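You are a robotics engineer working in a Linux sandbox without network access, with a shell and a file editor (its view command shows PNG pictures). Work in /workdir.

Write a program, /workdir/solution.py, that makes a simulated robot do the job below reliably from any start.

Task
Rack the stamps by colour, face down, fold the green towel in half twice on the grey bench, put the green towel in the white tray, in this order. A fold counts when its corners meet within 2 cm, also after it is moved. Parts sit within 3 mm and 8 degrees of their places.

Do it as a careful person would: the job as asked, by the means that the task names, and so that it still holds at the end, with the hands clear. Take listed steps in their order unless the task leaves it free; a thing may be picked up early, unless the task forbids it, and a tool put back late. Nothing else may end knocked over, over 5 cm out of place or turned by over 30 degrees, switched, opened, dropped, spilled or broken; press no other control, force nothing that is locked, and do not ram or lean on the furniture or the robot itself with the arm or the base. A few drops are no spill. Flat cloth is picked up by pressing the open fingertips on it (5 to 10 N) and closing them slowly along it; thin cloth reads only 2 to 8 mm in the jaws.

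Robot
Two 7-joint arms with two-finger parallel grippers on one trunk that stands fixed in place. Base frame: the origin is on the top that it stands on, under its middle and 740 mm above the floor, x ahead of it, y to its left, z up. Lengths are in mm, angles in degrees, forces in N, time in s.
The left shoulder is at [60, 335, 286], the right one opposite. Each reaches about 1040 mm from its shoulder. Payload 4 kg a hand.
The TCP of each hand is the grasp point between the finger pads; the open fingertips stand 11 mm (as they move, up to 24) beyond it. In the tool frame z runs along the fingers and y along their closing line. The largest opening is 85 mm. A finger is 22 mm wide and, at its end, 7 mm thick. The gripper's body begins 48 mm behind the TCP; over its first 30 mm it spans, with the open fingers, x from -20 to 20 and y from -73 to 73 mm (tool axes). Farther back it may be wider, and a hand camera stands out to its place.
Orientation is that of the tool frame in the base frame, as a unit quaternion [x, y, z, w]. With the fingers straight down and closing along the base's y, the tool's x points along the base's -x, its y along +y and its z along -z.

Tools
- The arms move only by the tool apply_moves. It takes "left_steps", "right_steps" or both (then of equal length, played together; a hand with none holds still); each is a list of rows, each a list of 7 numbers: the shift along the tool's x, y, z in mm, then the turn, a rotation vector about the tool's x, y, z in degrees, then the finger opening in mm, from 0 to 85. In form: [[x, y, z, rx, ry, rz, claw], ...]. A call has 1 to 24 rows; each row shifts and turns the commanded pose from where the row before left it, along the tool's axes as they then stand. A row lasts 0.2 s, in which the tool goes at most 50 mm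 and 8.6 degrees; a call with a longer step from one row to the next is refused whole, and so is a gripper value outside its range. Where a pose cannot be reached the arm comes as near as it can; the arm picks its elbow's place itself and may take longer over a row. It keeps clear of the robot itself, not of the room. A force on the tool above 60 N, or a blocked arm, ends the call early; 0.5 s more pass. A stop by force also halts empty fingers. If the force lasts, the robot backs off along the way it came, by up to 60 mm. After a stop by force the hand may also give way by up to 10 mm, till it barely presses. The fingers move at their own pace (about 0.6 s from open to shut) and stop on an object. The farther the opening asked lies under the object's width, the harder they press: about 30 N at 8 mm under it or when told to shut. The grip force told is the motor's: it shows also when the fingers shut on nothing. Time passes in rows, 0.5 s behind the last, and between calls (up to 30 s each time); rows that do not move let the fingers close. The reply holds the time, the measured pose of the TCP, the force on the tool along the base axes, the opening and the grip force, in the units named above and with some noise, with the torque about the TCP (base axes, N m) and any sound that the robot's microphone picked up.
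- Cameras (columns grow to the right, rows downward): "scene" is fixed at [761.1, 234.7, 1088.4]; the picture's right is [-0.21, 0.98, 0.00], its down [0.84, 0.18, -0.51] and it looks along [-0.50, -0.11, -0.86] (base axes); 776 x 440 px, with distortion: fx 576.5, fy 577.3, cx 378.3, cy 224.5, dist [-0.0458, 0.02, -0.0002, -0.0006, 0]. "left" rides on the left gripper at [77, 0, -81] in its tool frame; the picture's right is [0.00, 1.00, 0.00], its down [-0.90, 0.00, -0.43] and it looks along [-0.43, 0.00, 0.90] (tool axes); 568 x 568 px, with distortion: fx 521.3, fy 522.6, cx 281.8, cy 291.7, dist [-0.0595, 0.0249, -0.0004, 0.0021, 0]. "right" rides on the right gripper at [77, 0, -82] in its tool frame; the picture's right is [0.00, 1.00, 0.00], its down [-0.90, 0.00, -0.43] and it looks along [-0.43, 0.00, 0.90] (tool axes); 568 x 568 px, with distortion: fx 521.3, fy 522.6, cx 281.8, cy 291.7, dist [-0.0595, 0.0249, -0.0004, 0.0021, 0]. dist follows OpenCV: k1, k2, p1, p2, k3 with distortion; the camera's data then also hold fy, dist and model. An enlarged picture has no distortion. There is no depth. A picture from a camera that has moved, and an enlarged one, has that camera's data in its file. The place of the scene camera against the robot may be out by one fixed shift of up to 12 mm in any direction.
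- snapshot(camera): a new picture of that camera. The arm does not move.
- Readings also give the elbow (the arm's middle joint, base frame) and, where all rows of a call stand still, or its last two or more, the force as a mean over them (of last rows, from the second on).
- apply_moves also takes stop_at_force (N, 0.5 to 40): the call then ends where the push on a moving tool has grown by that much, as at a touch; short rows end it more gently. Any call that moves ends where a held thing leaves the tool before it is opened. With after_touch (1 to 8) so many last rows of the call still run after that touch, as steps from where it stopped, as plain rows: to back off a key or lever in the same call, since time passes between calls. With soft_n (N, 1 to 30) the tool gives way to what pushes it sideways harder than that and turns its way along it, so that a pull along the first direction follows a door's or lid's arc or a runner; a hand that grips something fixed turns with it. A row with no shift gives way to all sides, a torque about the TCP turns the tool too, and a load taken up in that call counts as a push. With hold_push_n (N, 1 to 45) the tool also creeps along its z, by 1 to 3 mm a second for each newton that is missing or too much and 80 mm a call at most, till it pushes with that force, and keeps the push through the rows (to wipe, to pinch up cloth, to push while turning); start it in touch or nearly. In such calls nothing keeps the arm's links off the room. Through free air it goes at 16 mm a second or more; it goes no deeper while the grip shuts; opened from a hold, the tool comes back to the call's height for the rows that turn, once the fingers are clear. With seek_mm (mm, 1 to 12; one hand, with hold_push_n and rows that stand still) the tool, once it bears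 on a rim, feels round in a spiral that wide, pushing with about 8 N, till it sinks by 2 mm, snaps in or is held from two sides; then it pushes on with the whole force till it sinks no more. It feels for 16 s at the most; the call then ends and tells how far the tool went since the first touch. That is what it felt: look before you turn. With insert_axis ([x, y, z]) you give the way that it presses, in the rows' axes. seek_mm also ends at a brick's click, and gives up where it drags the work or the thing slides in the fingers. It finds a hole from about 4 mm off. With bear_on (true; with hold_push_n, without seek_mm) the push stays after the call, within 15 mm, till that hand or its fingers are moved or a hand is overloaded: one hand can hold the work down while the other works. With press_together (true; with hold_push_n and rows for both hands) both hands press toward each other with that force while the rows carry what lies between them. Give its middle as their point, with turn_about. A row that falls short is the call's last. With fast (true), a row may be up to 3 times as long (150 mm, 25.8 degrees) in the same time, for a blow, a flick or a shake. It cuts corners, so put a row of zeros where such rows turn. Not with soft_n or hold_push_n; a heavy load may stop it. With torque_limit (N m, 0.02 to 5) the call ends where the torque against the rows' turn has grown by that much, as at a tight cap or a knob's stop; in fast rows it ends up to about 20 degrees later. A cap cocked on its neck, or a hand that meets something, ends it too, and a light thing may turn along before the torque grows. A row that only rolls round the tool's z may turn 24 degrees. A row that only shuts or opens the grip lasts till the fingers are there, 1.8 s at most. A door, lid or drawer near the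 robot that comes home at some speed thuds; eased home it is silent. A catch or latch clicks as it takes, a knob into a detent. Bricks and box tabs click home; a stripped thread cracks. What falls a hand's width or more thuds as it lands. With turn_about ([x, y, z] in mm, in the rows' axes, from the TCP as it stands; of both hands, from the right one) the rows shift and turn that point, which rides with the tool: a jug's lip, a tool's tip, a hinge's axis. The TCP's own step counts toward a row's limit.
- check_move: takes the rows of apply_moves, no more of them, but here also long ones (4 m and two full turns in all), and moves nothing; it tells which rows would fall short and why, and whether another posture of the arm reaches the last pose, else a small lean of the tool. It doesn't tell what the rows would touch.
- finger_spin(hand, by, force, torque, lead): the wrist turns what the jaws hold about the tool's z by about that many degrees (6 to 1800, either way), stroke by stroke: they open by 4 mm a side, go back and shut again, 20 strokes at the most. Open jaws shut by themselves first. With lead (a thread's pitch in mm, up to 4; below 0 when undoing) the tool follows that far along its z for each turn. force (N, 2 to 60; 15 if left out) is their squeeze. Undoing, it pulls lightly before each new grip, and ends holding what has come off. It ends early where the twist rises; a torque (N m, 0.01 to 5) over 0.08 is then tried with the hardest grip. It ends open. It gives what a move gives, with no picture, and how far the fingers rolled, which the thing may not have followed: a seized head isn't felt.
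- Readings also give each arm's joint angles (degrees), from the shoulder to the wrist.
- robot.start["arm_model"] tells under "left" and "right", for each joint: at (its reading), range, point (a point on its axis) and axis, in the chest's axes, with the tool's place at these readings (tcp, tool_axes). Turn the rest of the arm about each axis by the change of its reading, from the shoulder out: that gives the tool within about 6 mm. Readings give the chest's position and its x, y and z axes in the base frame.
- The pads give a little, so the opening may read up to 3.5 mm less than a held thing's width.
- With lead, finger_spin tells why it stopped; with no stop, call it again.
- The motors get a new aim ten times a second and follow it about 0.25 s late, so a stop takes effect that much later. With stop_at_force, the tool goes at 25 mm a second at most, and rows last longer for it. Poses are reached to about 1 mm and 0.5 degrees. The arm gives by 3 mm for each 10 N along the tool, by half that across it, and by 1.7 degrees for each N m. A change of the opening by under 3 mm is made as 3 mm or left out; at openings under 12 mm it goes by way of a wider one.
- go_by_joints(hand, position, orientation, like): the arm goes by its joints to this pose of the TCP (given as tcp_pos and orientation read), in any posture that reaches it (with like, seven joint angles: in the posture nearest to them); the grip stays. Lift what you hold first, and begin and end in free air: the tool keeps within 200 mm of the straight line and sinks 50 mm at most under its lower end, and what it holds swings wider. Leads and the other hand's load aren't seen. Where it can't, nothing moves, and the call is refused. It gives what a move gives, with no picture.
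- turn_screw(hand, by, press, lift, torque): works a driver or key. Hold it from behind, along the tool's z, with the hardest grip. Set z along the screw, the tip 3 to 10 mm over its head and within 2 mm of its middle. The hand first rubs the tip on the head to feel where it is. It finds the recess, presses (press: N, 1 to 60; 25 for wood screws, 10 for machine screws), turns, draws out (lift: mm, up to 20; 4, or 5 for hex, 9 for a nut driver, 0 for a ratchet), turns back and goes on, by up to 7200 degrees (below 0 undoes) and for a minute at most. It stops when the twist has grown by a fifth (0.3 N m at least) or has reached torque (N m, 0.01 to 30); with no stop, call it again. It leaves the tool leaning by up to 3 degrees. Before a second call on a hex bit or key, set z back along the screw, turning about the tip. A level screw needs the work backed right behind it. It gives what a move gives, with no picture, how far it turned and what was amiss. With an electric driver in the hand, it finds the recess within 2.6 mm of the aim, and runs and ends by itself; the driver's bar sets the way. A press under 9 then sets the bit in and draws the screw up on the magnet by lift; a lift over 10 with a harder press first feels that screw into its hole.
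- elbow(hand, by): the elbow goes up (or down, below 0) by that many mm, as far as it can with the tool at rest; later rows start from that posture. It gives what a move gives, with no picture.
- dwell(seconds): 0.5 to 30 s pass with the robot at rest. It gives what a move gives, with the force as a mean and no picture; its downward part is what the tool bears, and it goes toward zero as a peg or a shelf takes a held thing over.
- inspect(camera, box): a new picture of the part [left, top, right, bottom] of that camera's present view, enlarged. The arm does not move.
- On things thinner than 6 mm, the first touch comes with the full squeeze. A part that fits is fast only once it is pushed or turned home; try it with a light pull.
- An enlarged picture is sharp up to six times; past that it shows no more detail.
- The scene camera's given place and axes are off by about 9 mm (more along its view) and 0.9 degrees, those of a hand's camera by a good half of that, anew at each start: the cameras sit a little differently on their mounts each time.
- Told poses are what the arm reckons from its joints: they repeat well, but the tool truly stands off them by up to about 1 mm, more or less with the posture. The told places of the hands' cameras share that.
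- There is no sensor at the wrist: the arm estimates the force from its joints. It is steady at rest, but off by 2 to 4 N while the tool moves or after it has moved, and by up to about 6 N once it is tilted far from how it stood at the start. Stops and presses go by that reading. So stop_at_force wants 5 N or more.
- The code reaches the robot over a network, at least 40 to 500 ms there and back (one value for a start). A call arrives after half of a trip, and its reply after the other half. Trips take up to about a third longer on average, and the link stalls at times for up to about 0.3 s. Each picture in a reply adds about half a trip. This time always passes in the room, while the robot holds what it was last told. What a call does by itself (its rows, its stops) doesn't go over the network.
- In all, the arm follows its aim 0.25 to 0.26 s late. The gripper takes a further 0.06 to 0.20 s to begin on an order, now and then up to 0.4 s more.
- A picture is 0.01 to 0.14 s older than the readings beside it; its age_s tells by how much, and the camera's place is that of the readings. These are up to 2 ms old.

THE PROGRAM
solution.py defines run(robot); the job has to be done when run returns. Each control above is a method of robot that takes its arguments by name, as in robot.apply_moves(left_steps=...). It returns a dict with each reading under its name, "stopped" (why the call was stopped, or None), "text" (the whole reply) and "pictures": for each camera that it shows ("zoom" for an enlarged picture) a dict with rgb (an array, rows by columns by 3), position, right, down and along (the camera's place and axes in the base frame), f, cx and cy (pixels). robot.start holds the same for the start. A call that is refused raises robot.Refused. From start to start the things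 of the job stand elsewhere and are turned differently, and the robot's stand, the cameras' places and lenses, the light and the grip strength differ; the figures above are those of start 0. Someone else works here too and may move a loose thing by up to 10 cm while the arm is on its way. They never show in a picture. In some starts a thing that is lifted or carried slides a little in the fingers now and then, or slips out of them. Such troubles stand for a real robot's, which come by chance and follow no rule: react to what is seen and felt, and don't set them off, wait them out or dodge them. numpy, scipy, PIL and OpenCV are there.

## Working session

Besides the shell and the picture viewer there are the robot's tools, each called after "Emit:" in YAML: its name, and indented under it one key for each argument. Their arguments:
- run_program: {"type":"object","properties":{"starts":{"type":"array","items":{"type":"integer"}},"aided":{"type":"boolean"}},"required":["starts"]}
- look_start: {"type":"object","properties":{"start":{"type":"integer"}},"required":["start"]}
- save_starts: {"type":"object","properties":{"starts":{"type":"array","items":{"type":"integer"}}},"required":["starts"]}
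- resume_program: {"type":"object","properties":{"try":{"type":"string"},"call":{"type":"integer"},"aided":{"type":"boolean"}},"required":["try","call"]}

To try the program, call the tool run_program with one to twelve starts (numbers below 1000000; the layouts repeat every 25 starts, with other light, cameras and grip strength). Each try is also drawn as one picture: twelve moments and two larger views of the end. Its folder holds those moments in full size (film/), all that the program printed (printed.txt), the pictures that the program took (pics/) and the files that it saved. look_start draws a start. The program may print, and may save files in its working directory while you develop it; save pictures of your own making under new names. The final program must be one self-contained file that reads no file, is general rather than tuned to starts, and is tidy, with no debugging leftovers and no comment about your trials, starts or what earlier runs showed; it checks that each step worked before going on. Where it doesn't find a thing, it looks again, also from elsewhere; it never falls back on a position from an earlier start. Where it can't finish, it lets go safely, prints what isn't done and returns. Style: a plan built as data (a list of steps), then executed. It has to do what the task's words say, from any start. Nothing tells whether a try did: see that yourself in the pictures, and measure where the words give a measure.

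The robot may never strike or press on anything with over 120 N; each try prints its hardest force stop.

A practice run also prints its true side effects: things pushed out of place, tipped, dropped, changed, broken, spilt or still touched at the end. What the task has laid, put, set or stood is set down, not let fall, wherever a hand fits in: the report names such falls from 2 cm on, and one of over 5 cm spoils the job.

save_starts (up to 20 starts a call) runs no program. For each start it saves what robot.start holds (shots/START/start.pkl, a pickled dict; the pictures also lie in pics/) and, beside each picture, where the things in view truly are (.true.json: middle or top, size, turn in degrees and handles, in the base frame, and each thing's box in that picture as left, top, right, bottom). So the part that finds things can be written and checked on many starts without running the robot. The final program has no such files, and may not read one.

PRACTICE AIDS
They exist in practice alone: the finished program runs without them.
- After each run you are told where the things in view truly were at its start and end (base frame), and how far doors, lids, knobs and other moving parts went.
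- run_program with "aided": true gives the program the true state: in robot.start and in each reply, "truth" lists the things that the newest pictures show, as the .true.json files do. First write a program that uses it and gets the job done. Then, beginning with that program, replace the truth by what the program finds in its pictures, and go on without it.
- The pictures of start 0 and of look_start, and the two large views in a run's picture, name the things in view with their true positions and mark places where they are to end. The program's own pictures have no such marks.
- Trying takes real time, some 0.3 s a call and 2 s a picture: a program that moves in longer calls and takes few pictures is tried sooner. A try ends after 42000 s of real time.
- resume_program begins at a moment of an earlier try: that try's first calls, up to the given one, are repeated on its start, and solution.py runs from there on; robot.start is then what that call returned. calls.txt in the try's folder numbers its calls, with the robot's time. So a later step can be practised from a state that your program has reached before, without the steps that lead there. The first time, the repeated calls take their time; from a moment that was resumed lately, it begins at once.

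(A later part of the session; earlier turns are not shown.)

```bash
cd /workdir && cat src/40_towelvision.py; sed -n 1,270p src/50_towel.py
```

```text
# ---------------------------------------------------------------- finding the towel, the tray and the bench's edge

CLOTH_LEVEL = 2.0
GREEN = 0.065

# A point where the towel's outline sticks out, the angle that the cloth fills there, and the way into it.
Tip = namedtuple("Tip", "place angle inward")


def greenness(view, grey):
    """For each pixel, how far green outweighs both red and blue, against the bench's grey."""
    logs = np.log((cv2.GaussianBlur(view.rgb, (0, 0), 1.0) / grey * np.mean(grey)) + 4).astype(np.float32)
    return logs[..., 1] - np.maximum(logs[..., 0], logs[..., 2])


class Shape:
    """The outline of the towel on the bench, as one or more pictures from above show it."""

    def __init__(self, views, grey, level=CLOTH_LEVEL):
        self.grid = Grid((-150, BENCH_LOW[1]), BENCH_HIGH + (130, 0), level, 1.0)
        seen, bare = np.zeros((2, *self.grid.shape), bool)
        self.shade = np.zeros(self.grid.shape)
        for view in views:
            sees = view.sees(self.grid.points)
            self.shade[~seen] = np.log(view.sample(self.grid.points).sum(2) + 10)[~seen]
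            seen |= sees
            bare |= sees & (view.sample(self.grid.points, greenness(view, grey)) < GREEN)
        green = ndimage.binary_closing(seen & ~bare, iterations=2)
        labels, _ = ndimage.label(ndimage.binary_opening(green))
        sizes = np.bincount(labels.ravel(), minlength=2)[1:]
        self.mask = ndimage.binary_fill_holes(labels == 1 + sizes.argmax())
        self.points = self.grid.points[self.mask] * (1, 1, 0)
        self.area = len(self.points) * self.grid.cell ** 2
        rim = self.mask & ~ndimage.binary_erosion(self.mask)
        hidden = ndimage.binary_dilation(~seen, iterations=3)
        self.outline = self.grid.points[rim & ~hidden] * (1, 1, 0)
        self.cut = self.grid.points[rim & hidden] * (1, 1, 0)

    def around(self, place, radius):
        """The angle that the cloth fills round a place, and the way into the middle of that cloth."""
        offsets = self.points - at_height(place, 0)
        near = offsets[length(offsets) < radius]
        return 360 * len(near) * self.grid.cell ** 2 / (np.pi * radius ** 2), unit(near.sum(0))

    def tips(self, radius=30):
        size = 2 * int(radius / self.grid.cell) + 1
        disc = cv2.getStructuringElement(cv2.MORPH_ELLIPSE, (size, size)).astype(np.float32)
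        free = (1 - cv2.filter2D(self.mask.astype(np.float32), -1, disc / disc.sum())) * self.mask
        places = [at_height(self.grid.points[at], 0) for at in peaks(free, 0.6, size * 0.7)]
        return [Tip(place, *self.around(place, radius)) for place in places
                if length(self.cut - place).min(initial=99) > 15]

    def flaws(self, place):
        """How unlike a flat, square corner the cloth round a tip is."""
        angles, ways = zip(*(self.around(place, radius) for radius in (25, 45, 70)))
        inner = ndimage.binary_erosion(self.mask & (length(self.grid.points - place) < 60), iterations=6)
        rumples = ndimage.gaussian_gradient_magnitude(self.shade, 1.5)[inner]
        return (np.abs(np.subtract(angles, 95)).mean() + 50 * length(ways[0] - ways[-1])
                + 500 * np.percentile(np.r_[rumples, 0.2], 95))

    def hem_strength(self, place, courses):
        """How plainly a hem runs across other cloth, from a corner along one of the courses."""
        inner = ndimage.binary_erosion(self.mask, iterations=7)
        best = 0.0
        for course in courses:
            along, aside = np.meshgrid(np.arange(10, 260.0), np.arange(-9, 10.0), indexing="ij")
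            points = place + along[..., None] * towards(course) + aside[..., None] * towards(course + 90)
            at = np.moveaxis(self.grid.index(points), -1, 0)
            line = ndimage.gaussian_filter(ndimage.map_coordinates(self.shade, at, order=1), (8, 1), order=(0, 2))
            crossing = ndimage.map_coordinates(inner, at, order=0).all(1)
            best = max(best, line[crossing, 3:-3][:90].max(1).sum())
        return best

    def crookedness(self, right, left):
        """How far the outline strays from a straight hem between two points, which has the cloth behind it."""
        ahead = np.cross(unit(left - right), UP)
        points = np.linspace(right, left, 30)[2:-2, None] + np.arange(-29.5, 30)[:, None] * ahead
        cloth = ndimage.map_coordinates(self.mask, np.moveaxis(self.grid.index(points), -1, 0), order=0)
        return np.abs(cloth.sum(1) - 30).max()

    def corner(self, outward, near=None):
        """Where the cloth (or the part of it near a place) sticks out farthest in a direction."""
        points = self.points if near is None else self.points[length(self.points - at_height(near, 0)) < 80]
        if not len(points):
            raise Trouble("a corner of the towel is not where it should be")
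        out = points @ unit(outward)
        return points[out > out.max() - 2].mean(0) + 2 * unit(outward)

    def on_hem(self, corner, ahead, beside=40):
        """A corner, moved ahead as far as the hem beside it reaches: the corner itself may droop or be rolled."""
        offsets = self.points - corner
        return corner + ahead * (offsets[np.abs(offsets @ np.cross(UP, ahead)) < beside] @ ahead).max()

    def front_corner(self, side, near):
        return self.on_hem(self.corner(AHEAD + side * LEFT, near), AHEAD)

    def is_folded(self, crease, size):
        """Whether the layers meet: then they fill a rectangle of a size, along and across the crease."""
        aside = np.cross(UP, crease)
        corners = np.array([[self.corner(end * crease + side * aside) for side in (1, -1)] for end in (1, -1)])
        width, depths = length(corners[1, 0] - corners[1, 1]), length(corners[0] - corners[1])
        log("fold is", width - size[0], depths - size[1], round(100 * self.area / size.prod()))
        return abs(width - size[0]) < 16 and np.abs(depths + 2 - size[1]).max() < 14 and self.area > 0.93 * size.prod()


def find_front_edge(view):
    """How far ahead the bench ends: the strongest step in colour that runs straight across the picture."""
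    grid = Grid(view.origin - (110, 60, 0), view.origin + (130, 60, 0), 0, 0.5)
    step = ndimage.gaussian_filter(np.log(view.sample(grid.points) + 10), (1.5, 3, 0), order=(1, 0, 0))
    strength = np.median(length(step) * view.sees(grid.points), axis=1)
    return grid.points[strength.argmax(), 0, 0]


def rim_posts(middle, turn):
    """The tray's rim as a row of upright cylinders."""
    around = np.clip(2 * circle_points(np.zeros(3), [1.0])[:, 0, :2], -1, 1) * TRAY_SIZE / 2
    return [(*(middle + x * towards(turn) + y * towards(turn + 90))[:2], 6, TRAY_HEIGHT) for x, y in around]


def find_tray(view):
    """The middle of the tray on the bench's left part and the heading of its long sides, from its bright rim."""
    grid = Grid((-30, 220), BENCH_HIGH + 60, TRAY_HEIGHT, 2.0)
    rim = cv2.morphologyEx(np.log(view.sample(grid.points).min(2) + 10), cv2.MORPH_TOPHAT, np.ones((7, 7)))
    rim = cv2.GaussianBlur(cv2.dilate(np.minimum(rim, 0.2) * view.sees(grid.points), np.ones((3, 3))), (0, 0), 1.0)
    stops = np.array([[1, 1], [1, 0], [1, -1], [0, -1], [-1, -1], [-1, 0], [-1, 1], [0, 1]]) * (TRAY_SIZE / 2 - 2)
    reach, best, found = int(length(stops[0]) / grid.cell) + 2, 0.035, None
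    for turn in range(-90, 90, 2):
        ends = np.round(reach + stops @ [towards(turn)[1::-1], towards(turn + 90)[1::-1]] / grid.cell).astype(int)
        pieces = [cv2.line(np.zeros((2 * reach + 1,) * 2, np.float32), *ends[[k - 1, k]].tolist(), 1) for k in range(8)]
        fits = [cv2.filter2D(rim, -1, piece / piece.sum(), borderType=cv2.BORDER_CONSTANT) for piece in pieces]
        score = 1 / np.mean(1 / np.maximum(fits, 0.01), 0)
        if score.max() > best:
            best, found = score.max(), (at_height(grid.place(np.unravel_index(score.argmax(), grid.shape)), 0), turn)
    return found
# ---------------------------------------------------------------- folding the towel

PINCH_OPENING, PINCH_FORCE, PINCH_DEPTH = 46.0, 9.5, 26.0
CLOTH_RELEASE = 36.0
OVERHANG, DEEP_OVERHANG, CORNER_INSET = 15.0, 20.0, 15.0
DIAGONAL = float(np.hypot(TOWEL_WIDTH, TOWEL_LENGTH))
LANE, FOLDED_LANE = 70.0, 30.0
LOOKOUTS = [(300, 150, 0), (300, -100, 0), (180, 150, 0), (330, 300, 0), (300, -250, 0)]


def pinching(place, height, rotation):
    """The pose with the opened fingertips at a height over a place."""
    return Pose(at_height(place, height) - rotation.apply(UP * tip_reach(PINCH_OPENING)), rotation)


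class TowelWork:
    """Spreads the towel, folds it twice and lays it in the tray.

    Edges that have to meet are slid over the bench's front edge and taken by their faces, which leaves them flat."""

    def __init__(self, arms):
        self.arms = arms
        self.edge = None
        self.place = None
        self.rim = []
        self.spent = []
        self.holder = None
        self.limp = None
        self.kept = None
        self.twist = {}
        self.front = {}
        self.ends = {}
        self.size = np.array([TOWEL_WIDTH, TOWEL_LENGTH])
        self.layers = 1
        self.spreads = []
        self.smooth = False
        self.rolled = False

    def find_edge(self):
        edges = [find_front_edge(self.arms.look_down("left", (BENCH_HIGH[0] - 45, y, 0), 330)) for y in (-60, 40)]
        if np.ptp(edges) > 4:
            raise Trouble("the bench's front edge is not clearly to be seen")
        self.edge = np.mean(edges)
        log("edge", edges)

    def outline(self, hand):
        return Shape([self.arms.look(hand)], self.arms.grey[hand])

    def survey(self, hand, distance=400, level=CLOTH_LEVEL):
        """The towel's whole outline, from as many places as it takes."""
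        arms, views = self.arms, []
        if self.place is None:
            scene = arms.look("scene")
            shape = Shape([scene], bench_grey(scene))
            self.place = shape.points.mean(0) if shape.area > 3000 else LOOKOUTS[0]
        low, high = (180, -250, 0), (400, 330 + 200 * SIDE[hand], 0)
        place = np.clip(self.place, low, high)
        for elsewhere in LOOKOUTS:
            views.append(arms.look_down(hand, place, distance))
            shape = Shape(views, arms.grey[hand], level)
            if shape.area < 3000:
                place = np.clip(elsewhere, low, high)
                continue
            self.place, before = shape.points.mean(0), place
            if len(shape.cut) > 20:
                place = np.clip(0.6 * shape.cut[len(shape.cut) // 2] + 0.4 * self.place, low, high)
            if length(place - before) < 25 or len(views) > 2:
                return shape
        self.place = None
        raise Trouble("the towel is not to be seen")

    def holds(self, hand):
        return self.arms.grip[hand] == 0 and self.arms.opening(hand) >= 1.0

    def check_hold(self, *hands):
        log("hold", [self.arms.opening(hand) for hand in hands])
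        for hand in hands:
            if not self.holds(hand):
                raise Trouble(f"the {hand} hand has no hold of the towel")

    def plan_pinch(self, hand, tip, other=None):
        """How well and with what turn a hand can close across a tip, with its camera on the cloth's side."""
        posts, choices = fixed_posts(hand) + self.arms.posts + self.rim, []
        other = other or self.arms.pose(other_than(hand))
        for skew, pitch in itertools.product((0, -25, 25, -45, 45), (0, -10, 10, -20, 20)):
            yaw = heading(tip.inward) + 180 + skew
            poses = [pinching(tip.place + PINCH_DEPTH * tip.inward, z, attitude(yaw, pitch)) for z in (0, 55, 110)]
            room = min(min(ease(hand, pose), clearance(pose, PINCH_OPENING, posts) / 3, hand_gap(pose, other) / 2, 8)
                       for pose in poses)
            beyond = max(0, poses[0].position[0] + 22 * abs(towards(yaw)[1]) - self.edge)
            choices.append((room - beyond - abs(skew) / 15 - abs(pitch) / 5, yaw, pitch))
        return max(choices)

    def pinch(self, hand, tip):
        """Presses the open fingertips on a tip of the towel and closes them; where no fold rises, it takes more.

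        Tells whether the tip was a crisp corner, which lies out square and rises at once."""
        arms, self.twist[hand] = self.arms, 0
        for more in (0, 4, 8, 12):
            _, yaw, pitch = self.plan_pinch(hand, tip)
            rotation, above = attitude(yaw, pitch), 10 + abs(pitch) / 5
            arms.travel(hand, pinching(tip.place + PINCH_DEPTH * tip.inward, 130, rotation), PINCH_OPENING + 20)
            seen = [other for other in self.outline(hand).tips() if length(other.place - tip.place) < 35]
            if not seen:
                raise Trouble("the towel's tip is no longer where it was")
            tip = min(seen, key=lambda other: length(other.place - tip.place) + other.angle / 4)
            log("pinch", hand, tip.place, heading(tip.inward), tip.angle, yaw, pitch, towel())
            spot, opening = tip.place + (PINCH_DEPTH + more) * tip.inward, PINCH_OPENING + 2 * more
            descent = [pinching(spot, height, rotation) for height in (75, 30, above)]
            if min(hand_gap(pose, arms.pose(other_than(hand))) for pose in descent) < 2:
                raise Trouble("the other hand leaves no room at the towel's tip")
            arms.move({hand: descent}, 25, {hand: opening})
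            arms.pause()
            ramp = np.r_[[opening] * 6, np.arange(opening - 4, 12, -4), 0]
            arms.follow({hand: [Pose(arms.pose(hand).position, rotation)] * len(ramp)}, {hand: ramp},
                        hold_push_n=PINCH_FORCE + float(np.clip(arms.force(hand)[2], -3, 3)))
            log("  shut", arms.force(hand), arms.tips(hand) - spot, arms.opening(hand))
            arms.push({hand: arms.shifted(hand, 30 * UP)}, 15)
            if self.holds(hand) and not arms.reading["stopped"]:
                self.kept = None if self.kept == hand else self.kept
                return not more and 89.5 < tip.angle < 100
            self.release([hand])
        raise Trouble("the fingers raise no fold in the towel")

    def release(self, hands, away=0.0, opening=CLOTH_RELEASE, rise=12):
        """Opens the fingers, draws them away from the cloth while it sinks off them, and rises clear of it."""
        arms = self.arms
        arms.set_grip({hand: opening for hand in hands})
        arms.move({hand: arms.shifted(hand, away + rise * UP) for hand in hands}, 8)
        arms.move({hand: arms.shifted(hand, 110 * UP) for hand in hands}, 25)

    def yaw(self, hand):
        """The yaw in which a hand closes along x. Without twist, its camera is on the other hand's side."""
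        return 90 * SIDE[hand] + self.twist[hand]

    def lean(self, hand):
        """With their cameras twisted outwards the hands can work close together, if their wrists lean apart."""
        return 8 * SIDE[hand] if self.twist[hand] == -180 else 0

    def carry(self, span, stations, step=20):
        """Moves both hands, span apart, through stations.

        Each gives their middle, the turn of their line, and either one lean ahead or the leans of each hand."""
        def pose(hand, middle, turn, *leans):
            lean = leans[HANDS.index(hand)] if len(leans) > 1 else (leans[0], self.lean(hand))
            return tips_at(np.array(middle) + SIDE[hand] * span / 2 * towards(90 + turn),
                           self.yaw(hand) + turn, lean)

        self.arms.move({hand: [pose(hand, *station) for station in stations] for hand in HANDS}, step)
        self.check_hold(*HANDS)

    def lane(self):
        return LANE if self.layers == 1 else FOLDED_LANE

    def sweep(self, stations, step=20, more=0):
        """Carries the towel along its lane. Stations tell how far beyond the bench's edge, how high, and the lean.

        They shrink for the folded towel, which hangs shorter."""
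        scale = 1 if self.layers == 1 else TOWEL_WIDTH / TOWEL_LENGTH
        self.carry(self.span() + more,
                   [((self.edge + scale * out, self.lane(), scale * z), 0, lean) for out, z, lean in stations], step)

    def span(self):
        return length((self.arms.tips("left") - self.arms.tips("right"))[:2])

    def middle(self, hands=HANDS):
        return np.mean([self.arms.tips(hand) for hand in hands], 0)

    def stretch(self, span, hands):
        """Draws the hands apart to a span, or till the cloth between them is taut."""
        arms, more = self.arms, span - self.span()
        line = unit((arms.tips("left") - arms.tips("right")) * (1, 1, 0))
        if more > 0:
            arms.push({hand: arms.shifted(hand, SIDE[hand] * more / len(hands) * line) for hand in hands}, 4,
                      stop_at_force=7)
        log("stretched", round(span - more), self.span(), arms.force("left"), arms.force("right"))
        self.check_hold(*HANDS)

    def keep(self, hand):
        """Leaves the towel to one hand: the other lets go and makes room."""
        other, self.holder = other_than(hand), hand
        if self.holds(other):
            self.release([other])
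        self.arms.rest(other)

    def keep_corner(self):
        """Prepares to start afresh from a corner that is still held, the limp one if may be, but once only."""
        fresh = [hand for hand in HANDS if self.holds(hand) and hand != self.kept]
        if not fresh:
            return self.let_go()
        self.kept = self.limp if self.limp in fresh else fresh[0]
        log("keep", self.kept, self.limp, fresh)
        self.keep(self.kept)

    def take_corner(self):
        """A hand takes a flat, square corner on its side; one that has not served before goes first."""
        self.layers, self.limp, self.rolled = 1, None, False
        if self.holder and self.holds(self.holder):
            return
        hand = "left" if self.place is not None and self.place[1] > 330 else "right"
        self.arms.rest(other_than(hand))
        shape = self.survey(hand)

        def merit(tip):
            awkward = 8 * max(0, 5 - self.plan_pinch(hand, tip)[0]) + max(0, 110 - tip.place[0]) / 2
            spent = 40 * sum(length(tip.place[:2] - place[:2]) < 60 for place in self.spent[-3:])
            log("  tip", tip.place, round(shape.flaws(tip.place)), round(awkward), spent)
            return SIDE[hand] * tip.place[1] / 8 - shape.flaws(tip.place) - awkward - spent

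        tip = max(shape.tips(), key=merit, default=None)
        if tip is None:
            raise Trouble("no corner of the towel is to be seen")
        self.spent.append(tip.place)
        self.pinch(hand, tip)
        self.holder = hand

    def hang(self, hand, yaw):
        """Lifts the towel with one hand till it hangs free over the bench."""
        position, rotation = self.arms.pose(hand)
        top = np.array([self.edge - 80, 90 - 60 * SIDE[hand], DIAGONAL + 5])
        halfway = Pose(np.array([self.edge - 125, (position[1] + top[1]) / 2, max(position[2], 220)]), rotation)
        self.arms.move({hand: [roomy(hand, halfway), tips_at(top, yaw, (0, 22 * SIDE[hand]))]}, 30)
        return top

    def trail(self, hand):
        """Hangs the towel from a hand and trails it along the bench; gives the tip that comes last.

        It is drawn in over the bench's edge, which wipes that tip out flat, unless a thick bunch may slip out there."""
        arms, side, x, out = self.arms, SIDE[hand], self.edge - 145, self.edge + 40
        self.place = np.array([x, 85 + 120 * side, 0])
        _, y, top = self.hang(hand, 180 * side + self.twist[hand])
        self.check_hold(hand)
        way = [((out, y, top), 180, -15, 22), ((out, y, top - 130), 180, -10, 20)] if arms.opening(hand) < 4.5 else []
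        way += [((140, y, 340), 180, 35, 5), ((180, y + 140 * side, 290), 135, 35, 0),
                ((x, 85 + 360 * side, 130), 90, 18, -8)]
        arms.move({hand: [tips_at(place, yaw * side + self.twist[hand], (ahead, outward * side))
                          for place, yaw, ahead, outward in way]}, 25)
        other, held = other_than(hand), arms.tips(hand)
        shape = Shape([arms.look_down(other, (x + 20, 85 + 50 * side, 0), 400)], arms.grey[other])
        tips = [tip for tip in shape.tips() if tip.inward @ unit(held - tip.place) > 0]
        tail = max(tips, key=lambda tip: length(tip.place - held) - tip.angle / 2, default=None)
        if tail is None:
            raise Trouble("the towel does not trail out")
        log("kite", tail.place, length(tail.place - held), tail.angle, shape.flaws(tail.place), towel())
        return tail

    def take_diagonal(self):
        """The free hand takes the trailing corner. If that is not the opposite one, it trails the towel in its turn."""
        for _ in range(5):
            hand, other = self.holder, other_than(self.holder)
            tail = self.trail(hand)
            self.pinch(other, tail)
            if length(tail.place - self.arms.tips(hand)) > TOWEL_LENGTH - 7:
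                return
            self.keep(other)
        raise Trouble("the towel does not hang open")

    def next_corner(self, shape, hand):
        """Of the towel laid down from its diagonal, the free corner that comes first along the hem from a hand."""
        held = self.arms.tips(hand)
        tips = [tip for tip in shape.tips() if tip.place[0] > held[0] + 60 and length(tip.place - held) > 120]
        if not tips:
            raise Trouble("no free corner of the towel is to be seen")
        return max(tips, key=lambda tip: SIDE[hand] * heading(tip.place - held) - tip.angle / 4)

    def lean_away(self, hand, tip):
        """Leans a hand about its fingertips, so that it leaves the other one room at a tip.

        The right one leans less to its side, where its elbow would swing to the wall."""
        def leaning(lean):
```

```bash
cd /workdir && sed -n 271,620p src/50_towel.py
```

```text
            return tips_at(self.arms.tips(hand), self.yaw(hand), lean)

        def merit(lean):
            room = min(ease(hand, leaning(lean)), clearance(leaning(lean), 0, fixed_posts(hand) + self.arms.posts), 3)
            return 3 * room + self.plan_pinch(other_than(hand), tip, leaning(lean))[0]

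        leans = {"left": [(25, 20), (25, 10), (35, 25), (25, 0)], "right": [(38, -10), (45, -15), (38, 0), (25, 0)]}
        log("  lean", [round(merit(lean)) for lean in leans[hand]])
        self.arms.move({hand: leaning(max(leans[hand], key=merit))})

    def take_short_side(self):
        """Lays the towel down from its diagonal. The hand farther from the upper layer's free corner changes to it."""
        arms, taut = self.arms, DIAGONAL - 2 * PINCH_DEPTH
        self.carry(min(self.span(), taut) - 10, [((300, 0, 200), 0, 25), ((260, 30, 290), 0, 40)], 30)
        self.stretch(taut, HANDS)
        self.carry(self.span() - 8, [((self.edge + 50, 70, 260), 0, 0), ((self.edge + 50, 70, 140), 0, 0),
                                     ((self.edge - 135, 70, 115), 1, 20), ((self.edge - 230, 70, 20), 2, 25)])
        self.place = np.array([self.edge - 100, 70, 0])
        shape = Shape([arms.look_closely(self.place, 190)], arms.grey["scene"])

        def on_top(hand):
            corner = self.next_corner(shape, hand).place
            too_far = length(corner - arms.tips(hand)) > TOWEL_WIDTH + 25
            log("  top", hand, corner, too_far, shape.hem_strength(corner, -SIDE[hand] * np.arange(105, 156, 2)))
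            return not too_far, shape.hem_strength(corner, -SIDE[hand] * np.arange(105, 156, 2))

        keeper = max(HANDS, key=on_top) if self.span() > TOWEL_LENGTH - 15 else "right"
        taker = other_than(keeper)
        self.spent += [arms.tips(hand) for hand in HANDS]
        self.kept = keeper
        self.release([taker], 10 * AHEAD)
        tip = self.next_corner(Shape([arms.look_down(taker, self.place, 380)], arms.grey[taker]), keeper)
        log("triangle", keeper, tip.place, length(tip.place - arms.tips(keeper)), towel())
        if not 160 < length(tip.place - arms.tips(keeper)) < TOWEL_WIDTH + 10:
            raise Trouble("the towel's short side does not lie free")
        self.lean_away(keeper, tip)
        self.limp = keeper if self.pinch(taker, tip) else taker
        self.kept = None
        arms.move({hand: arms.shifted(hand, 100 * UP) for hand in HANDS}, 30)
        self.stretch(TOWEL_WIDTH - 55, [taker])
        if self.span() < TOWEL_WIDTH - 110:
            raise Trouble("the towel's short side does not come free")
        self.twist = {hand: 20 * SIDE[hand] for hand in HANDS}
        self.carry(self.span() - 3, [((350, 80, 280), 0, 20)], 30)
        self.spreads.append(0)

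    def draw_in(self, z):
        """Hangs the towel from both hands and draws it in over the bench's edge, so that its lower side lies flat."""
        top = TOWEL_LENGTH + 5
        self.sweep([(-50, top, 10)], 30)
        self.sweep([(30, top, 0), (30, top - 80, 0), (-120, 230, 15), (-200, z, 25), (-280, z, 35)], 25)

    def spread(self):
        """Draws the towel in from its pinched side, and lets go only if the other side lies flat."""
        self.check_hold(*HANDS)
        self.draw_in(175)
        self.place = np.array([self.edge - 130, LANE, 0])
        self.flat_side(Shape([self.arms.look_closely(self.place, 210)], self.arms.grey["scene"]))
        self.lay_down()

    def lay_down(self):
        """Lays the held side down behind the flat one, by which the towel is taken next."""
        if not all(map(self.holds, HANDS)):
            return self.let_go()
        self.sweep([(-265, 130, 25), (-215, 50, 30), (-185, 18, 45)])
        self.release(HANDS, 35 * AHEAD, 20, 0)
        self.spreads[-1] += 1

    def lies_out(self, shape, corner, ahead):
        """Whether a corner lies out flat: a rolled one looks blunt, or stays behind the hem beside it.

        Cloth that was handled much is allowed more."""
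        slack = max(0, sum(self.spreads) - 4)
        log("  sharp", shape.around(corner, 45)[0], length(shape.on_hem(corner, ahead, 70) - corner))
        return (shape.around(corner, 45)[0] < 107.5 + slack
                and length(shape.on_hem(corner, ahead, 70) - corner) < 7.5 + slack / 2)

    def slide(self, ends, way, behind, lean=0):
        """Slides the towel, with the fingertips pressed on it behind the ends of a line on it.

        The way lists where the line's middle comes to, and how far the line is turned from the bench's edge there."""
        arms, opening, line = self.arms, 16, ends["left"] - ends["right"]
        way = np.array([(*(ends["right"] + line / 2)[:2], heading(line) - 90), *way])

        def on(hand, part, z):
            x, y, turn = (np.interp(part, np.linspace(0, 1, len(way)), column) for column in way.T)
            place = (x, y, z) - behind * towards(turn) + SIDE[hand] * (length(line) / 2 - 25) * towards(turn + 90)
            return tips_at(place, self.yaw(hand) + turn, (tilt, lean + self.lean(hand)), opening)

        for tilt in (0, 10, 20):
            if min(ease("left", on("left", part, z)) for part in (0, 0.5, 1) for z in (0, 100)) > 2:
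                break
        for hand in reversed(HANDS):
            if arms.miss(hand, on(hand, 0, 90)) > 30:
                above = on(hand, 0, 110)
                arms.travel(hand, Pose(above.position + 50 * SIDE[hand] * LEFT, above.rotation), opening)
        level = 1 + CLOTH_LEVEL * self.layers
        arms.move({hand: [on(hand, 0, z) for z in (40, level + 8, level)] for hand in HANDS})
        offset = float(np.clip(max(arms.force(hand)[2] for hand in HANDS), 0, 3))
        rows = 3 + int(max(length(on(hand, 1, 0).position - on(hand, 0, 0).position) for hand in HANDS) / 10)
        parts = np.r_[[0] * 4, np.linspace(0, 1, min(rows, 19)), 1]
        log("  press", [(arms.tips(hand)[2].round(1), arms.force(hand)[2]) for hand in HANDS])
        arms.follow({hand: [on(hand, part, level) for part in parts] for hand in HANDS}, hold_push_n=7 + offset)
        log("  pressed", [(arms.tips(hand)[2].round(1), arms.force(hand)[2]) for hand in HANDS])
        lifted = {hand: on(hand, 1, 100) for hand in HANDS}
        if arms.push(lifted, 25):
            arms.move(lifted, 25)

    def slide_out(self, overhang):
        """Slides the towel's front side just over the bench's edge; tells along y where to take its corners.

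        Few layers droop soon, and then look shorter from above."""
        corners, y, least = self.front, self.lane(), min(overhang, 10 + 5 * self.layers) - 7
        half = length(corners["left"] - corners["right"]) / 2
        for _ in range(4):
            self.slide(corners, [(self.edge + overhang, y, 0)], 27 + overhang)
            corners = {hand: self.outline(hand).front_corner(SIDE[hand], (self.edge, y + SIDE[hand] * half))
                       for hand in HANDS}
            y = (corners["left"][1] + corners["right"][1]) / 2
            log("slid", corners, towel())
            if all(least < corner[0] - self.edge < overhang + 7 for corner in corners.values()):
                return {hand: corners[hand][1] - CORNER_INSET * SIDE[hand] for hand in HANDS}
        raise Trouble("the towel did not slide to the bench's edge")

    def take_faces(self, places, overhang=OVERHANG, leans=None):
        """Takes the cloth that sticks out over the bench's edge by its faces; the lower finger sweeps it up."""
        arms, tilt, more = self.arms, 50, overhang - OVERHANG
        wide, clear = 48 + 1.3 * more, 28 + more
        across = np.array([-np.cos(np.radians(tilt)), 0, np.sin(np.radians(tilt))])

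        def lower_tip_at(hand, out, z, opening):
            lean = leans[HANDS.index(hand)] if leans else self.lean(hand)
            place = (self.edge + out + 11 * np.sin(np.radians(abs(lean))), places[hand], z)
            return tips_at(place + across * opening / 2, self.yaw(hand), (tilt - max(z - 3, 0) / 4, lean), opening)

        def go(step, *stations):
            arms.move({hand: [lower_tip_at(hand, *station) for station in stations] for hand in HANDS}, step,
                      dict.fromkeys(HANDS, [station[2] for station in stations]))

        go(35, (clear, 60, wide), (clear, -8 - more, wide), (more / 2, -24 - more, wide))
        go(20, (more, -15 - more / 3, wide), (4, -7, wide), (0, -4, 48), (0, 0, 48), (0, 2, 30), (0, 3, 12),
           (0, 3, 0), (0, 3, 0))
        arms.pause()
        log("face", [(arms.force(hand), arms.opening(hand)) for hand in HANDS])
        if not all(self.holds(hand) and arms.opening(hand) < 11 for hand in HANDS):
            go(15, (0, 3, 12), (0, 2, 30), (0, 0, 48), (clear, -4, wide), (clear, 60, wide))
            raise Trouble("the fingers missed the towel's edge, or rolled it up")

    def flat_side(self, shape):
        """The right and the left corner of the short side that faces the bench's edge."""
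        def misfit(pair):
            right, left = (tip.place for tip in pair)
            lack, angles = TOWEL_WIDTH - length(left - right), [shape.around(tip.place, 50)[0] for tip in pair]
            return max(lack / 35, -lack / 20, abs(heading(left - right) - 90) / 35,
                       shape.crookedness(right, left) / 29, np.abs(np.subtract(angles, 95)).max() / 40)

        facing = [tip for tip in shape.tips() if tip.inward @ AHEAD < 0]
        pair = min(itertools.permutations(facing, 2), key=misfit, default=None)
        log("hem", pair and [misfit(pair), pair[0].place, pair[1].place, shape.crookedness(pair[0].place, pair[1].place), [shape.around(t.place, 50)[0] for t in pair]], towel())
        if pair is None or misfit(pair) > 1:
            raise Trouble("the towel does not lie flat")
        return [shape.corner(-tip.inward, tip.place) for tip in pair]

    def find_side(self):
        """Notes the corners of the short side that faces the bench's edge, and whether that side lies smooth."""
        self.arms.rest("left")
        shape = self.survey("right", 430)
        right, left = self.flat_side(shape)
        ahead = np.cross(unit(left - right), UP)
        self.smooth = (not self.rolled and abs(length(left - right) - TOWEL_WIDTH) < 18
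                       and shape.crookedness(right, left) < 17
                       and self.lies_out(shape, right, ahead) and self.lies_out(shape, left, ahead))
        self.twist = dict.fromkeys(HANDS, 0 if self.smooth else -180)
        self.front = {"left": shape.on_hem(left, ahead), "right": shape.on_hem(right, ahead)}

    def find_hem(self):
        """Finds the flat side. Where it may hang over the bench's edge unseen, the towel is slid back first."""
        self.layers = 1
        for _ in range(3):
            self.find_side()
            if max(corner[0] for corner in self.front.values()) < self.edge - 2:
                break
            self.slide(self.front, [(self.edge - 55, LANE, 0)], 42)
        else:
            raise Trouble("the towel hangs over the bench's edge")
        if self.spreads[-1] >= (6 if self.smooth else 4):
            raise Trouble("the towel does not come smooth")

    def take_hem(self):
        """Hangs the towel from the side that faces the bench's edge. A pull along it opens rolled corners."""
        self.take_faces(self.slide_out(OVERHANG if self.smooth else OVERHANG + 3))
        self.smooth &= max(map(self.arms.opening, HANDS)) < 3
        self.sweep([(-20, 80, 30)], 30, 3)
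        if self.smooth:
            self.size = np.array([1, TOWEL_LENGTH / TOWEL_WIDTH]) * length(self.front["left"] - self.front["right"])
        else:
            self.stretch(TOWEL_WIDTH - 15, HANDS)
        self.sweep([(-100, 240, 20)], 30)

    def find_ends(self):
        """Brings the held side half way over the lying one and notes its corners; tells whether they lie out flat."""
        self.sweep([(-275, 165, 25), (-175, 95, 0)])
        shapes = {hand: self.outline(hand) for hand in HANDS}
        self.ends = {hand: shapes[hand].corner(AHEAD + SIDE[hand] * LEFT, self.arms.tips(hand) + 80 * AHEAD)
                     for hand in HANDS}
        ahead = np.cross(unit(self.ends["left"] - self.ends["right"]), UP)
        log("ends", self.ends, length(self.ends["left"] - self.ends["right"]), towel())
        return all(self.lies_out(shapes[hand], end, ahead) for hand, end in self.ends.items())

    def check_ends(self, width, skew):
        hem = self.ends["left"] - self.ends["right"]
        if abs(length(hem) - width) > 11 or abs(heading(hem) - 90) > skew:
            raise Trouble("the towel does not lie down straight")

    def lay_half(self):
        """Lays the lower half of the hanging towel down, and makes sure that it lies straight."""
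        self.draw_in(245)
        self.rolled = self.smooth and not self.find_ends()
        if self.rolled or not self.smooth:
            raise Trouble("a corner of the towel is rolled up")
        self.check_ends(self.size[0], 7)

    def lay_over(self):
        """Brings the held side onto the other on a shallow slope, which keeps it drawn, and slips the fingers out."""
        left, right = (self.ends[hand] for hand in HANDS)
        middle, ahead, turn = (left + right) / 2, np.cross(unit(left - right), UP), heading(left - right) - 90
        slope = ((40, 65, 20), (12, 30, 38), (0, 16, 45))
        self.carry(self.span(), [(middle - (OVERHANG + short) * ahead + z * UP, turn, lean)
                                 for short, z, lean in slope], 15)
        self.place = middle - 75 * ahead
        self.release(HANDS, 35 * AHEAD, 14, 0)
        log("laid", peek(self.arms, 200, (270, 70, 0)))

    def check_fold(self, crease, size):
        """Makes sure of a fold whose crease faces a direction, and notes the front corners."""
        self.arms.rest("left")
        shape = self.survey("right", 150 + size[0])
        log("fold", towel())
        if not shape.is_folded(crease, size):
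            raise Trouble("the towel's corners do not meet")
        self.front = {hand: shape.corner(AHEAD + SIDE[hand] * LEFT) for hand in HANDS}
        self.layers = round(self.size.prod() / size.prod())

    def turn_round(self):
        """Slides the folded towel through a quarter turn, so that one end faces the bench's edge."""
        back = np.cross(UP, unit(self.ends["left"] - self.ends["right"])) * self.size[1] / 4
        x, y, _ = self.place = np.array([self.edge - 8 - self.size[0] / 2, FOLDED_LANE, 0])
        self.slide({hand: self.ends[hand] + back for hand in HANDS}, [(x - 10, LANE, 45), (x, y, 90)], 0, -8)
        self.arms.rest("right")

    def check_first_fold(self):
        self.check_fold(-LEFT, self.size / (1, 2))

    def fold_twice(self):
        """Hangs the folded towel from its front end and folds it as before, so that its open side faces the edge."""
        self.twist = dict.fromkeys(HANDS, -180)
        self.take_faces(self.slide_out(OVERHANG))
        self.sweep([(-20, 80, 30), (-100, 240, 20)], 30, 2)
        self.draw_in(245)
        log("drawn", "PEEK" in globals() and peek(self.arms, 200, (330, 30, 60)))
        self.find_ends()
        self.check_ends(self.size[1] / 2 - 3, 12)
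        self.lay_over()

    def check_second_fold(self):
        self.check_fold(-AHEAD, self.size[::-1] / 2)

    def locate_tray(self):
        """Glare can hide a part of the rim, so the tray has to be seen twice in about the same place."""
        guess = find_tray(self.arms.look("scene"))
        sightings = [guess[0]] if guess else []
        for place in sightings + [(x, y, 0) for y in (530, 440, 620) for x in (170, 330, 250)]:
            tray = find_tray(self.arms.look_down("left", np.maximum(place, 170 * AHEAD), 470))
            log("tray", guess, tray)
            if tray and any(length(tray[0] - earlier) < 50 for earlier in sightings):
                self.rim = rim_posts(*tray)
                return tray
            if tray:
                sightings.append(tray[0])
        raise Trouble("the tray is not to be seen")

    def put_in_tray(self):
        """Takes the folded towel by its open side, with all corners in one hand, and hangs it down into the tray."""
        arms, leans = self.arms, (0, -30)
        places = self.slide_out(DEEP_OVERHANG)
        arms.move({hand: arms.shifted(hand, (0, 100 * SIDE[hand], 30)) for hand in HANDS})
        waiting = arms.pose("left")
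        tray, turn = self.locate_tray()
        arms.travel("left", waiting, 48)
        self.take_faces({"left": places["left"], "right": places["right"] + 15}, DEEP_OVERHANG, leans)
        log("gripped", "PEEK" in globals() and peek(arms, 130, at_height(self.middle(), 0) - (60, 0, 0)))
        hanging, along = self.size[0] / 2 - DEEP_OVERHANG, towards(turn)

        def arc(foot, turn):
            """From hanging over a place to lying on from it, always drawn a little."""
            way = [(0, hanging + 55)] + [(hanging * towards(angle)[1] + angle / 3, hanging * towards(angle)[0])
                                         for angle in (0, 25, 50, 75, 82)]
            return [(foot + ahead * towards(turn) + z * UP, turn, *zip((35, 23), leans)) for ahead, z in way]

        up = arc(at_height(self.middle(), 0) - (hanging + 20) * AHEAD, 0)[::-1]
        down = arc(at_height(tray, TRAY_FLOOR) - (self.size[0] / 2 - 48) * along, turn)
        past_shoulder = (at_height(SHOULDER["left"] + 205 * AHEAD, down[0][0][2]), *down[0][1:])
        span = self.span() + 1
        for stations in (up, [past_shoulder, down[0]], down[1:4], down[4:]):
            self.carry(span, stations)
            log("way", arms.opening("left"), arms.opening("right"), "PEEK" in globals() and peek(arms, 170, at_height(self.middle(), 60)))
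        self.release(HANDS, (DEEP_OVERHANG + 10) * along, 20, 0)
        self.place = tray
        arms.move({"right": arms.shifted("right", (0, -400, 30))})
        arms.rest("right")

    def check_tray(self):
        """Makes sure that the towel lies inside the tray, still folded, and takes the hand away."""
        tray, turn = self.locate_tray()
        shape = self.survey("left", 350, TRAY_FLOOR + 2 * CLOTH_LEVEL)
        if (np.abs((shape.points - tray) @ np.c_[towards(turn), towards(turn + 90)]) > TRAY_SIZE / 2).any():
            raise Trouble("the towel does not lie inside the tray")
        log("fold", towel())
        if not shape.is_folded(-towards(turn), self.size[::-1] / 2):
            raise Trouble("the towel's corners no longer meet")
        self.arms.travel("left", tips_at((self.edge, 270, 250), 135))

    def let_go(self):
        """Lays down on the bench whatever the hands hold of the towel, and takes them away.

        An unfolded towel that is up in the air may hang beyond the bench's edge, so it is first lifted clear."""
        arms = self.arms
        holding = [hand for hand in HANDS if self.holds(hand)]
        for hand in HANDS:
            if hand not in holding:
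                arms.rest(hand)
        if not holding:
            return
        middle = self.middle(holding)
        if self.layers == 1 and middle[2] > 50:
            hand = max(holding, key=arms.opening)
            self.keep(hand)
            self.hang(hand, self.yaw(hand))
            holding, self.place = [hand], np.array([self.edge - 150, LANE, 0])
            way = {hand: [tips_at(self.place + (0, y, z), self.yaw(hand), (10, 0)) for y, z in ((0, 200), (-130, 20))]}
        else:
            goal = np.clip(middle, (250, -100, 20), (self.edge - 100, 250, 20))
            way = {hand: [arms.shifted(hand, at_height(goal, z) - middle) for z in (max(middle[2], 20), 20)]
                   for hand in holding}
        arms.push(way, 25)
        self.spent += [arms.tips(hand) for hand in holding]
        self.release(holding)
        for hand in holding:
            arms.rest(hand)
```

```bash
cd /workdir && ls shots | head -50 | tr '\n' ' '; ls runs | tail -30 | tr '\n' ' '; cat load.py; cat lv.sh; cat mk.sh; cat x1.py; cat exp.py | head -150; ls runs/070_start338
```

```text
0 1 10 11 12 13 14 15 16 17 18 19 2 20 21 22 23 24 3 4 5 6 7 8 9 067_start319 067_start320 067_start321 067_start322 067_start323 068_start316 069_start324 069_start325 069_start326 069_start327 069_start328 069_start329 069_start330 069_start331 069_start332 069_start333 069_start334 069_start335 070_start336 070_start337 070_start338 070_start339 070_start340 070_start341 070_start342 070_start343 070_start344 070_start345 070_start346 070_start347 import glob,pickle,sys,time,json
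for f in sorted(glob.glob('/workdir/src/[0-9]*.py')): exec(compile(open(f).read(),f,'exec'))
np.set_printoptions(precision=2,suppress=True,linewidth=200)
exec(open('/workdir/dbg.py').read())
from PIL import Image, ImageDraw
def shots(run):
    d=pickle.load(open(run if run.endswith('.pkl') else f'/workdir/runs/{run}/shots.pkl','rb')); out=[]
    for s in d['shots']:
        c=s['cam']; L=s['last']; f=(Pose(np.array(L[c+'_tcp_pos'],float),Rotation.from_quat(L[c+'_orientation'])),L[c+'_grip_width']) if c in HANDS else None
        v=View(dict(s['pic'],rgb=cv2.imdecode(s['pic']['rgb'],1)[...,::-1]),d['mount'][c],f); v.cam=c; v.n=s['n']; v.tag=s['tag']; v.last=L; v.truth={t['name']:t for t in s['truth'] or []}; out.append(v)
    return d,out
def draw_shape(sh,views,low,high,marks=(),marks2=(),cell=1.0):
    g=Grid(low,high,3,cell); im=np.zeros(g.shape+(3,))
    for v in views[::-1]: m=v.sees(g.points); im[m]=v.sample(g.points)[m]
    im=Image.fromarray(im.clip(0,255).astype('uint8')); d=ImageDraw.Draw(im)
    for P,c in ((sh.outline,(255,255,0)),(sh.cut,(255,0,255))):
        for p in g.index(P): d.point((p[1],p[0]),fill=c)
    for M,c in ((marks,(255,0,0)),(marks2,(0,0,255))):
        for p in M: i=g.index(p); d.ellipse([i[1]-3,i[0]-3,i[1]+3,i[0]+3],outline=c,width=2)
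    return im
def tile(ims,cols,out='/workdir/view/a.png'):
    w=max(i.width for i in ims); h=max(i.height for i in ims); M=Image.new('RGB',(cols*w,h*((len(ims)+cols-1)//cols)))
    for k,i in enumerate(ims): M.paste(i,((k%cols)*w,(k//cols)*h))
    M.save(out)
import re
def events(run):
    step=None; out=[]
    for l in open(f'/workdir/runs/{run}/log.txt'):
        m=re.search(r'STEP (\d+)',l)
        if m: step=int(m.group(1))
        m=re.match(r'\[(\d+) [^]]*\] (slid|ends|fold|in tray|hem) .*?T(\[\[.*\]\])',l)
        if m: out.append(dict(n=int(m.group(1)),step=step,kind=m.group(2),T=np.array(json.loads(m.group(3)),float),c=dict(zip(HANDS,[np.array(re.findall(r'-?[\d.]+',x),float) for x in re.findall(r'\(\[([^\]]*)\]\)',l)[:2]]))))
    return out
#!/bin/bash
# lv.sh RUNPREFIX pattern [width]: terse log lines
for f in /workdir/runs/$1*/log.txt; do echo "== ${f:14:12}"; grep -E "\] +($2|TROUBLE|CRASH|NOT DONE)" $f | grep -v "force on the tool changed" | sed -E 's/np.int64//g; s/[()]//g; s/ +/ /g; s/([0-9]{2})\.[0-9]*/\1/g; s/([0-9]\.[0-9])[0-9]+/\1/g; s/^\[([0-9]+) [^]]*\]/\1/; s/ ?, 0\. ?\]/]/g; s/\[ /[/g; s/ ,/,/g; s/, /,/g'"; s/'left': //; s/'right': //" | cut -c1-${3:-170}; done
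#!/bin/bash
# development build: sources + spy + experiment
cd /workdir; (for f in src/[0-9]*.py dbg.py ${1:-exp.py}; do cat $f; echo; echo; done) > solution.py; python3 -m py_compile solution.py
CYCLES = 12
def run(robot):
    import traceback
    robot = Spy(robot); arms = Arms(robot); plan = make_plan(arms); at = 0
    if "RESUME" in globals():
        robot.n, at, state = RESUME; arms.reading = robot.dwell(seconds=0.5)
        for k, d in _pickle.loads(state).items(): vars(owners(plan)[k]).update(d)
    try:
        if "prepare" in globals(): prepare(robot, arms, plan)
        if "ONCE" in globals(): plan = [s._replace(tries=1) if k > 4 else s for k, s in enumerate(plan)]
        for step in execute(plan, (Trouble, robot.Refused, ValueError, IndexError), at)[:1]: log("NOT DONE", step.aim)
    except KeyboardInterrupt: log("CUT")
    except Exception: log("CRASH", traceback.format_exc()[-700:])
    finally: robot.save(mount=arms.mount, grey=arms.grey, marks=MARKS)
calls.txt
film
film.png
log.txt
marks.pkl
pics
printed.txt
shots.pkl
solution.py
```

```bash
cd /workdir && cat > t_cov.py <<'E'
import json,glob
import numpy as np
np.set_printoptions(precision=0,suppress=True,linewidth=200)
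allp=[]
for k in range(25):
    seen={}
    for f in glob.glob(f'shots/{k}/**/*.true.json',recursive=True):
        d=json.load(open(f))
        d=d if isinstance(d,list) else d.get('things',d)
        for t in d: seen[t['name']]=t
    out=[]
    for n,t in seen.items():
        p=t.get('middle') or t.get('top')
        if 'clay' in n or 'stamp' in n: out.append((n[:3],int(p[0]),int(p[1]))); allp.append(p)
    print(k,len(out),out)
allp=np.array(allp); print(allp.min(0),allp.max(0))
E
python3 t_cov.py; sed -n 1,40p runs/070_start338/log.txt | cut -c1-220
```

```text
[0 0.0s 0] STEP 0 find the rack
[23 41.8s 46] mount [ 0.14  0.99  3.94 -0.06  0.34 -0.22] holes [ 140.5  -170.52   30.32] ['black stamp', 'blue stamp', 'green stamp', 'red stamp', 'white stamp', 'purple stamp', 'orange stamp', 'pink stamp', 'yellow sta
[23 41.8s 46] STEP 1 rack the stamps by colour, face down
[25 46.7s 49] elbow left [83.7, 33.5, 13.0]
[44 84.7s 109] elbow left [10.2, 19.7, -29.5]
[62 117.2s 147] survey {'green': (6, 5), 'blue': (7, 7), 'purple': (8, 7), 'white': (10, 7), 'red': (3, 6), 'black': (11, 6), 'yellow': (5, 4), 'pink': (9, 5)} 8 0
[62 117.2s 147] == white stamp
[62 117.2s 147] grip (64.0, 0, 135, 135)
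[71 134.7s 163] gripped 21.8 [-0.02 -0.06 53.18]
[76 140.8s 172] sight -0.4937353605814355 -0.06150521508604456 0
[76 140.8s 172] aim [-0.27 -0.02] 0.92
[80 149.9s 182]   [stop] stopped in row 16 (left hand): the force on the tool changed by as much as was asked; the commanded pose now l
[80 149.9s 182] down [ -0.51  -0.39 -22.31]
[82 152.8s 185] == blue stamp
[82 152.8s 185] grip (63.925, 0, 135, 150)
[91 164.3s 197] gripped 22.1 [-0.31  0.56 53.47]
[96 171.3s 206] sight -1.2792634634196083 0.17715188876186927 0
[96 171.3s 206] aim [0.14 0.05] 0.92
[100 180.2s 216]   [stop] stopped in row 16 (left hand): the force on the tool changed by as much as was asked; the commanded pose now l
[100 180.2s 216] down [ -0.16  -0.37 -21.97]
[102 183.2s 219] == green stamp
[102 183.2s 219] grip (62.475, -10, 135, 240)
[111 194.9s 232] gripped 22.1 [ 7.48 -0.61 54.82]
[116 204.3s 244] sight -0.6756592192442081 -0.7590247687137739 0
[116 204.3s 244] aim [-0.13  0.66] 1.0
[122 213.9s 255]   [stop] stopped in row 8 (left hand): the force on the tool changed by as much as was asked; the commanded pose now li
[122 213.9s 255] down [-0.24  0.32 -0.61]
[125 216.8s 260] sight -0.6756592192442081 -0.5641016525487283 1
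[125 216.8s 260] aim [-0.08  0.63] 0.96
[135 231.2s 276]   [stop] stopped in row 7 (left hand): the force on the tool changed by as much as was asked; the commanded pose now li
[135 231.2s 276] down [-0.59  0.35 -1.21]
[138 233.9s 281] sight -0.6756592192442081 -0.11061062459112303 1
[138 233.9s 281] aim [0.06 0.91] 0.92
[142 242.9s 291]   [stop] stopped in row 16 (left hand): the force on the tool changed by as much as was asked; the commanded pose now l
[142 242.9s 291] down [ -0.53   0.38 -21.31]
[144 245.8s 294] == purple stamp
[144 245.8s 294] grip (63.925, 0, 135, 120)
[153 260.4s 308] gripped 22.1 [-0.74 -0.17 54.28]
[158 267.7s 318] sight -0.3996618850941851 -0.27115849131823255 0
[158 267.7s 318] aim [-0.   -0.28] 0.88Traceback (most recent call last):
  File "/workdir/t_cov.py", line 14, in <module>
    if 'clay' in n or 'stamp' in n: out.append((n[:3],int(p[0]),int(p[1]))); allp.append(p)
                                                          ~^^^
TypeError: 'NoneType' object is not subscriptable
```

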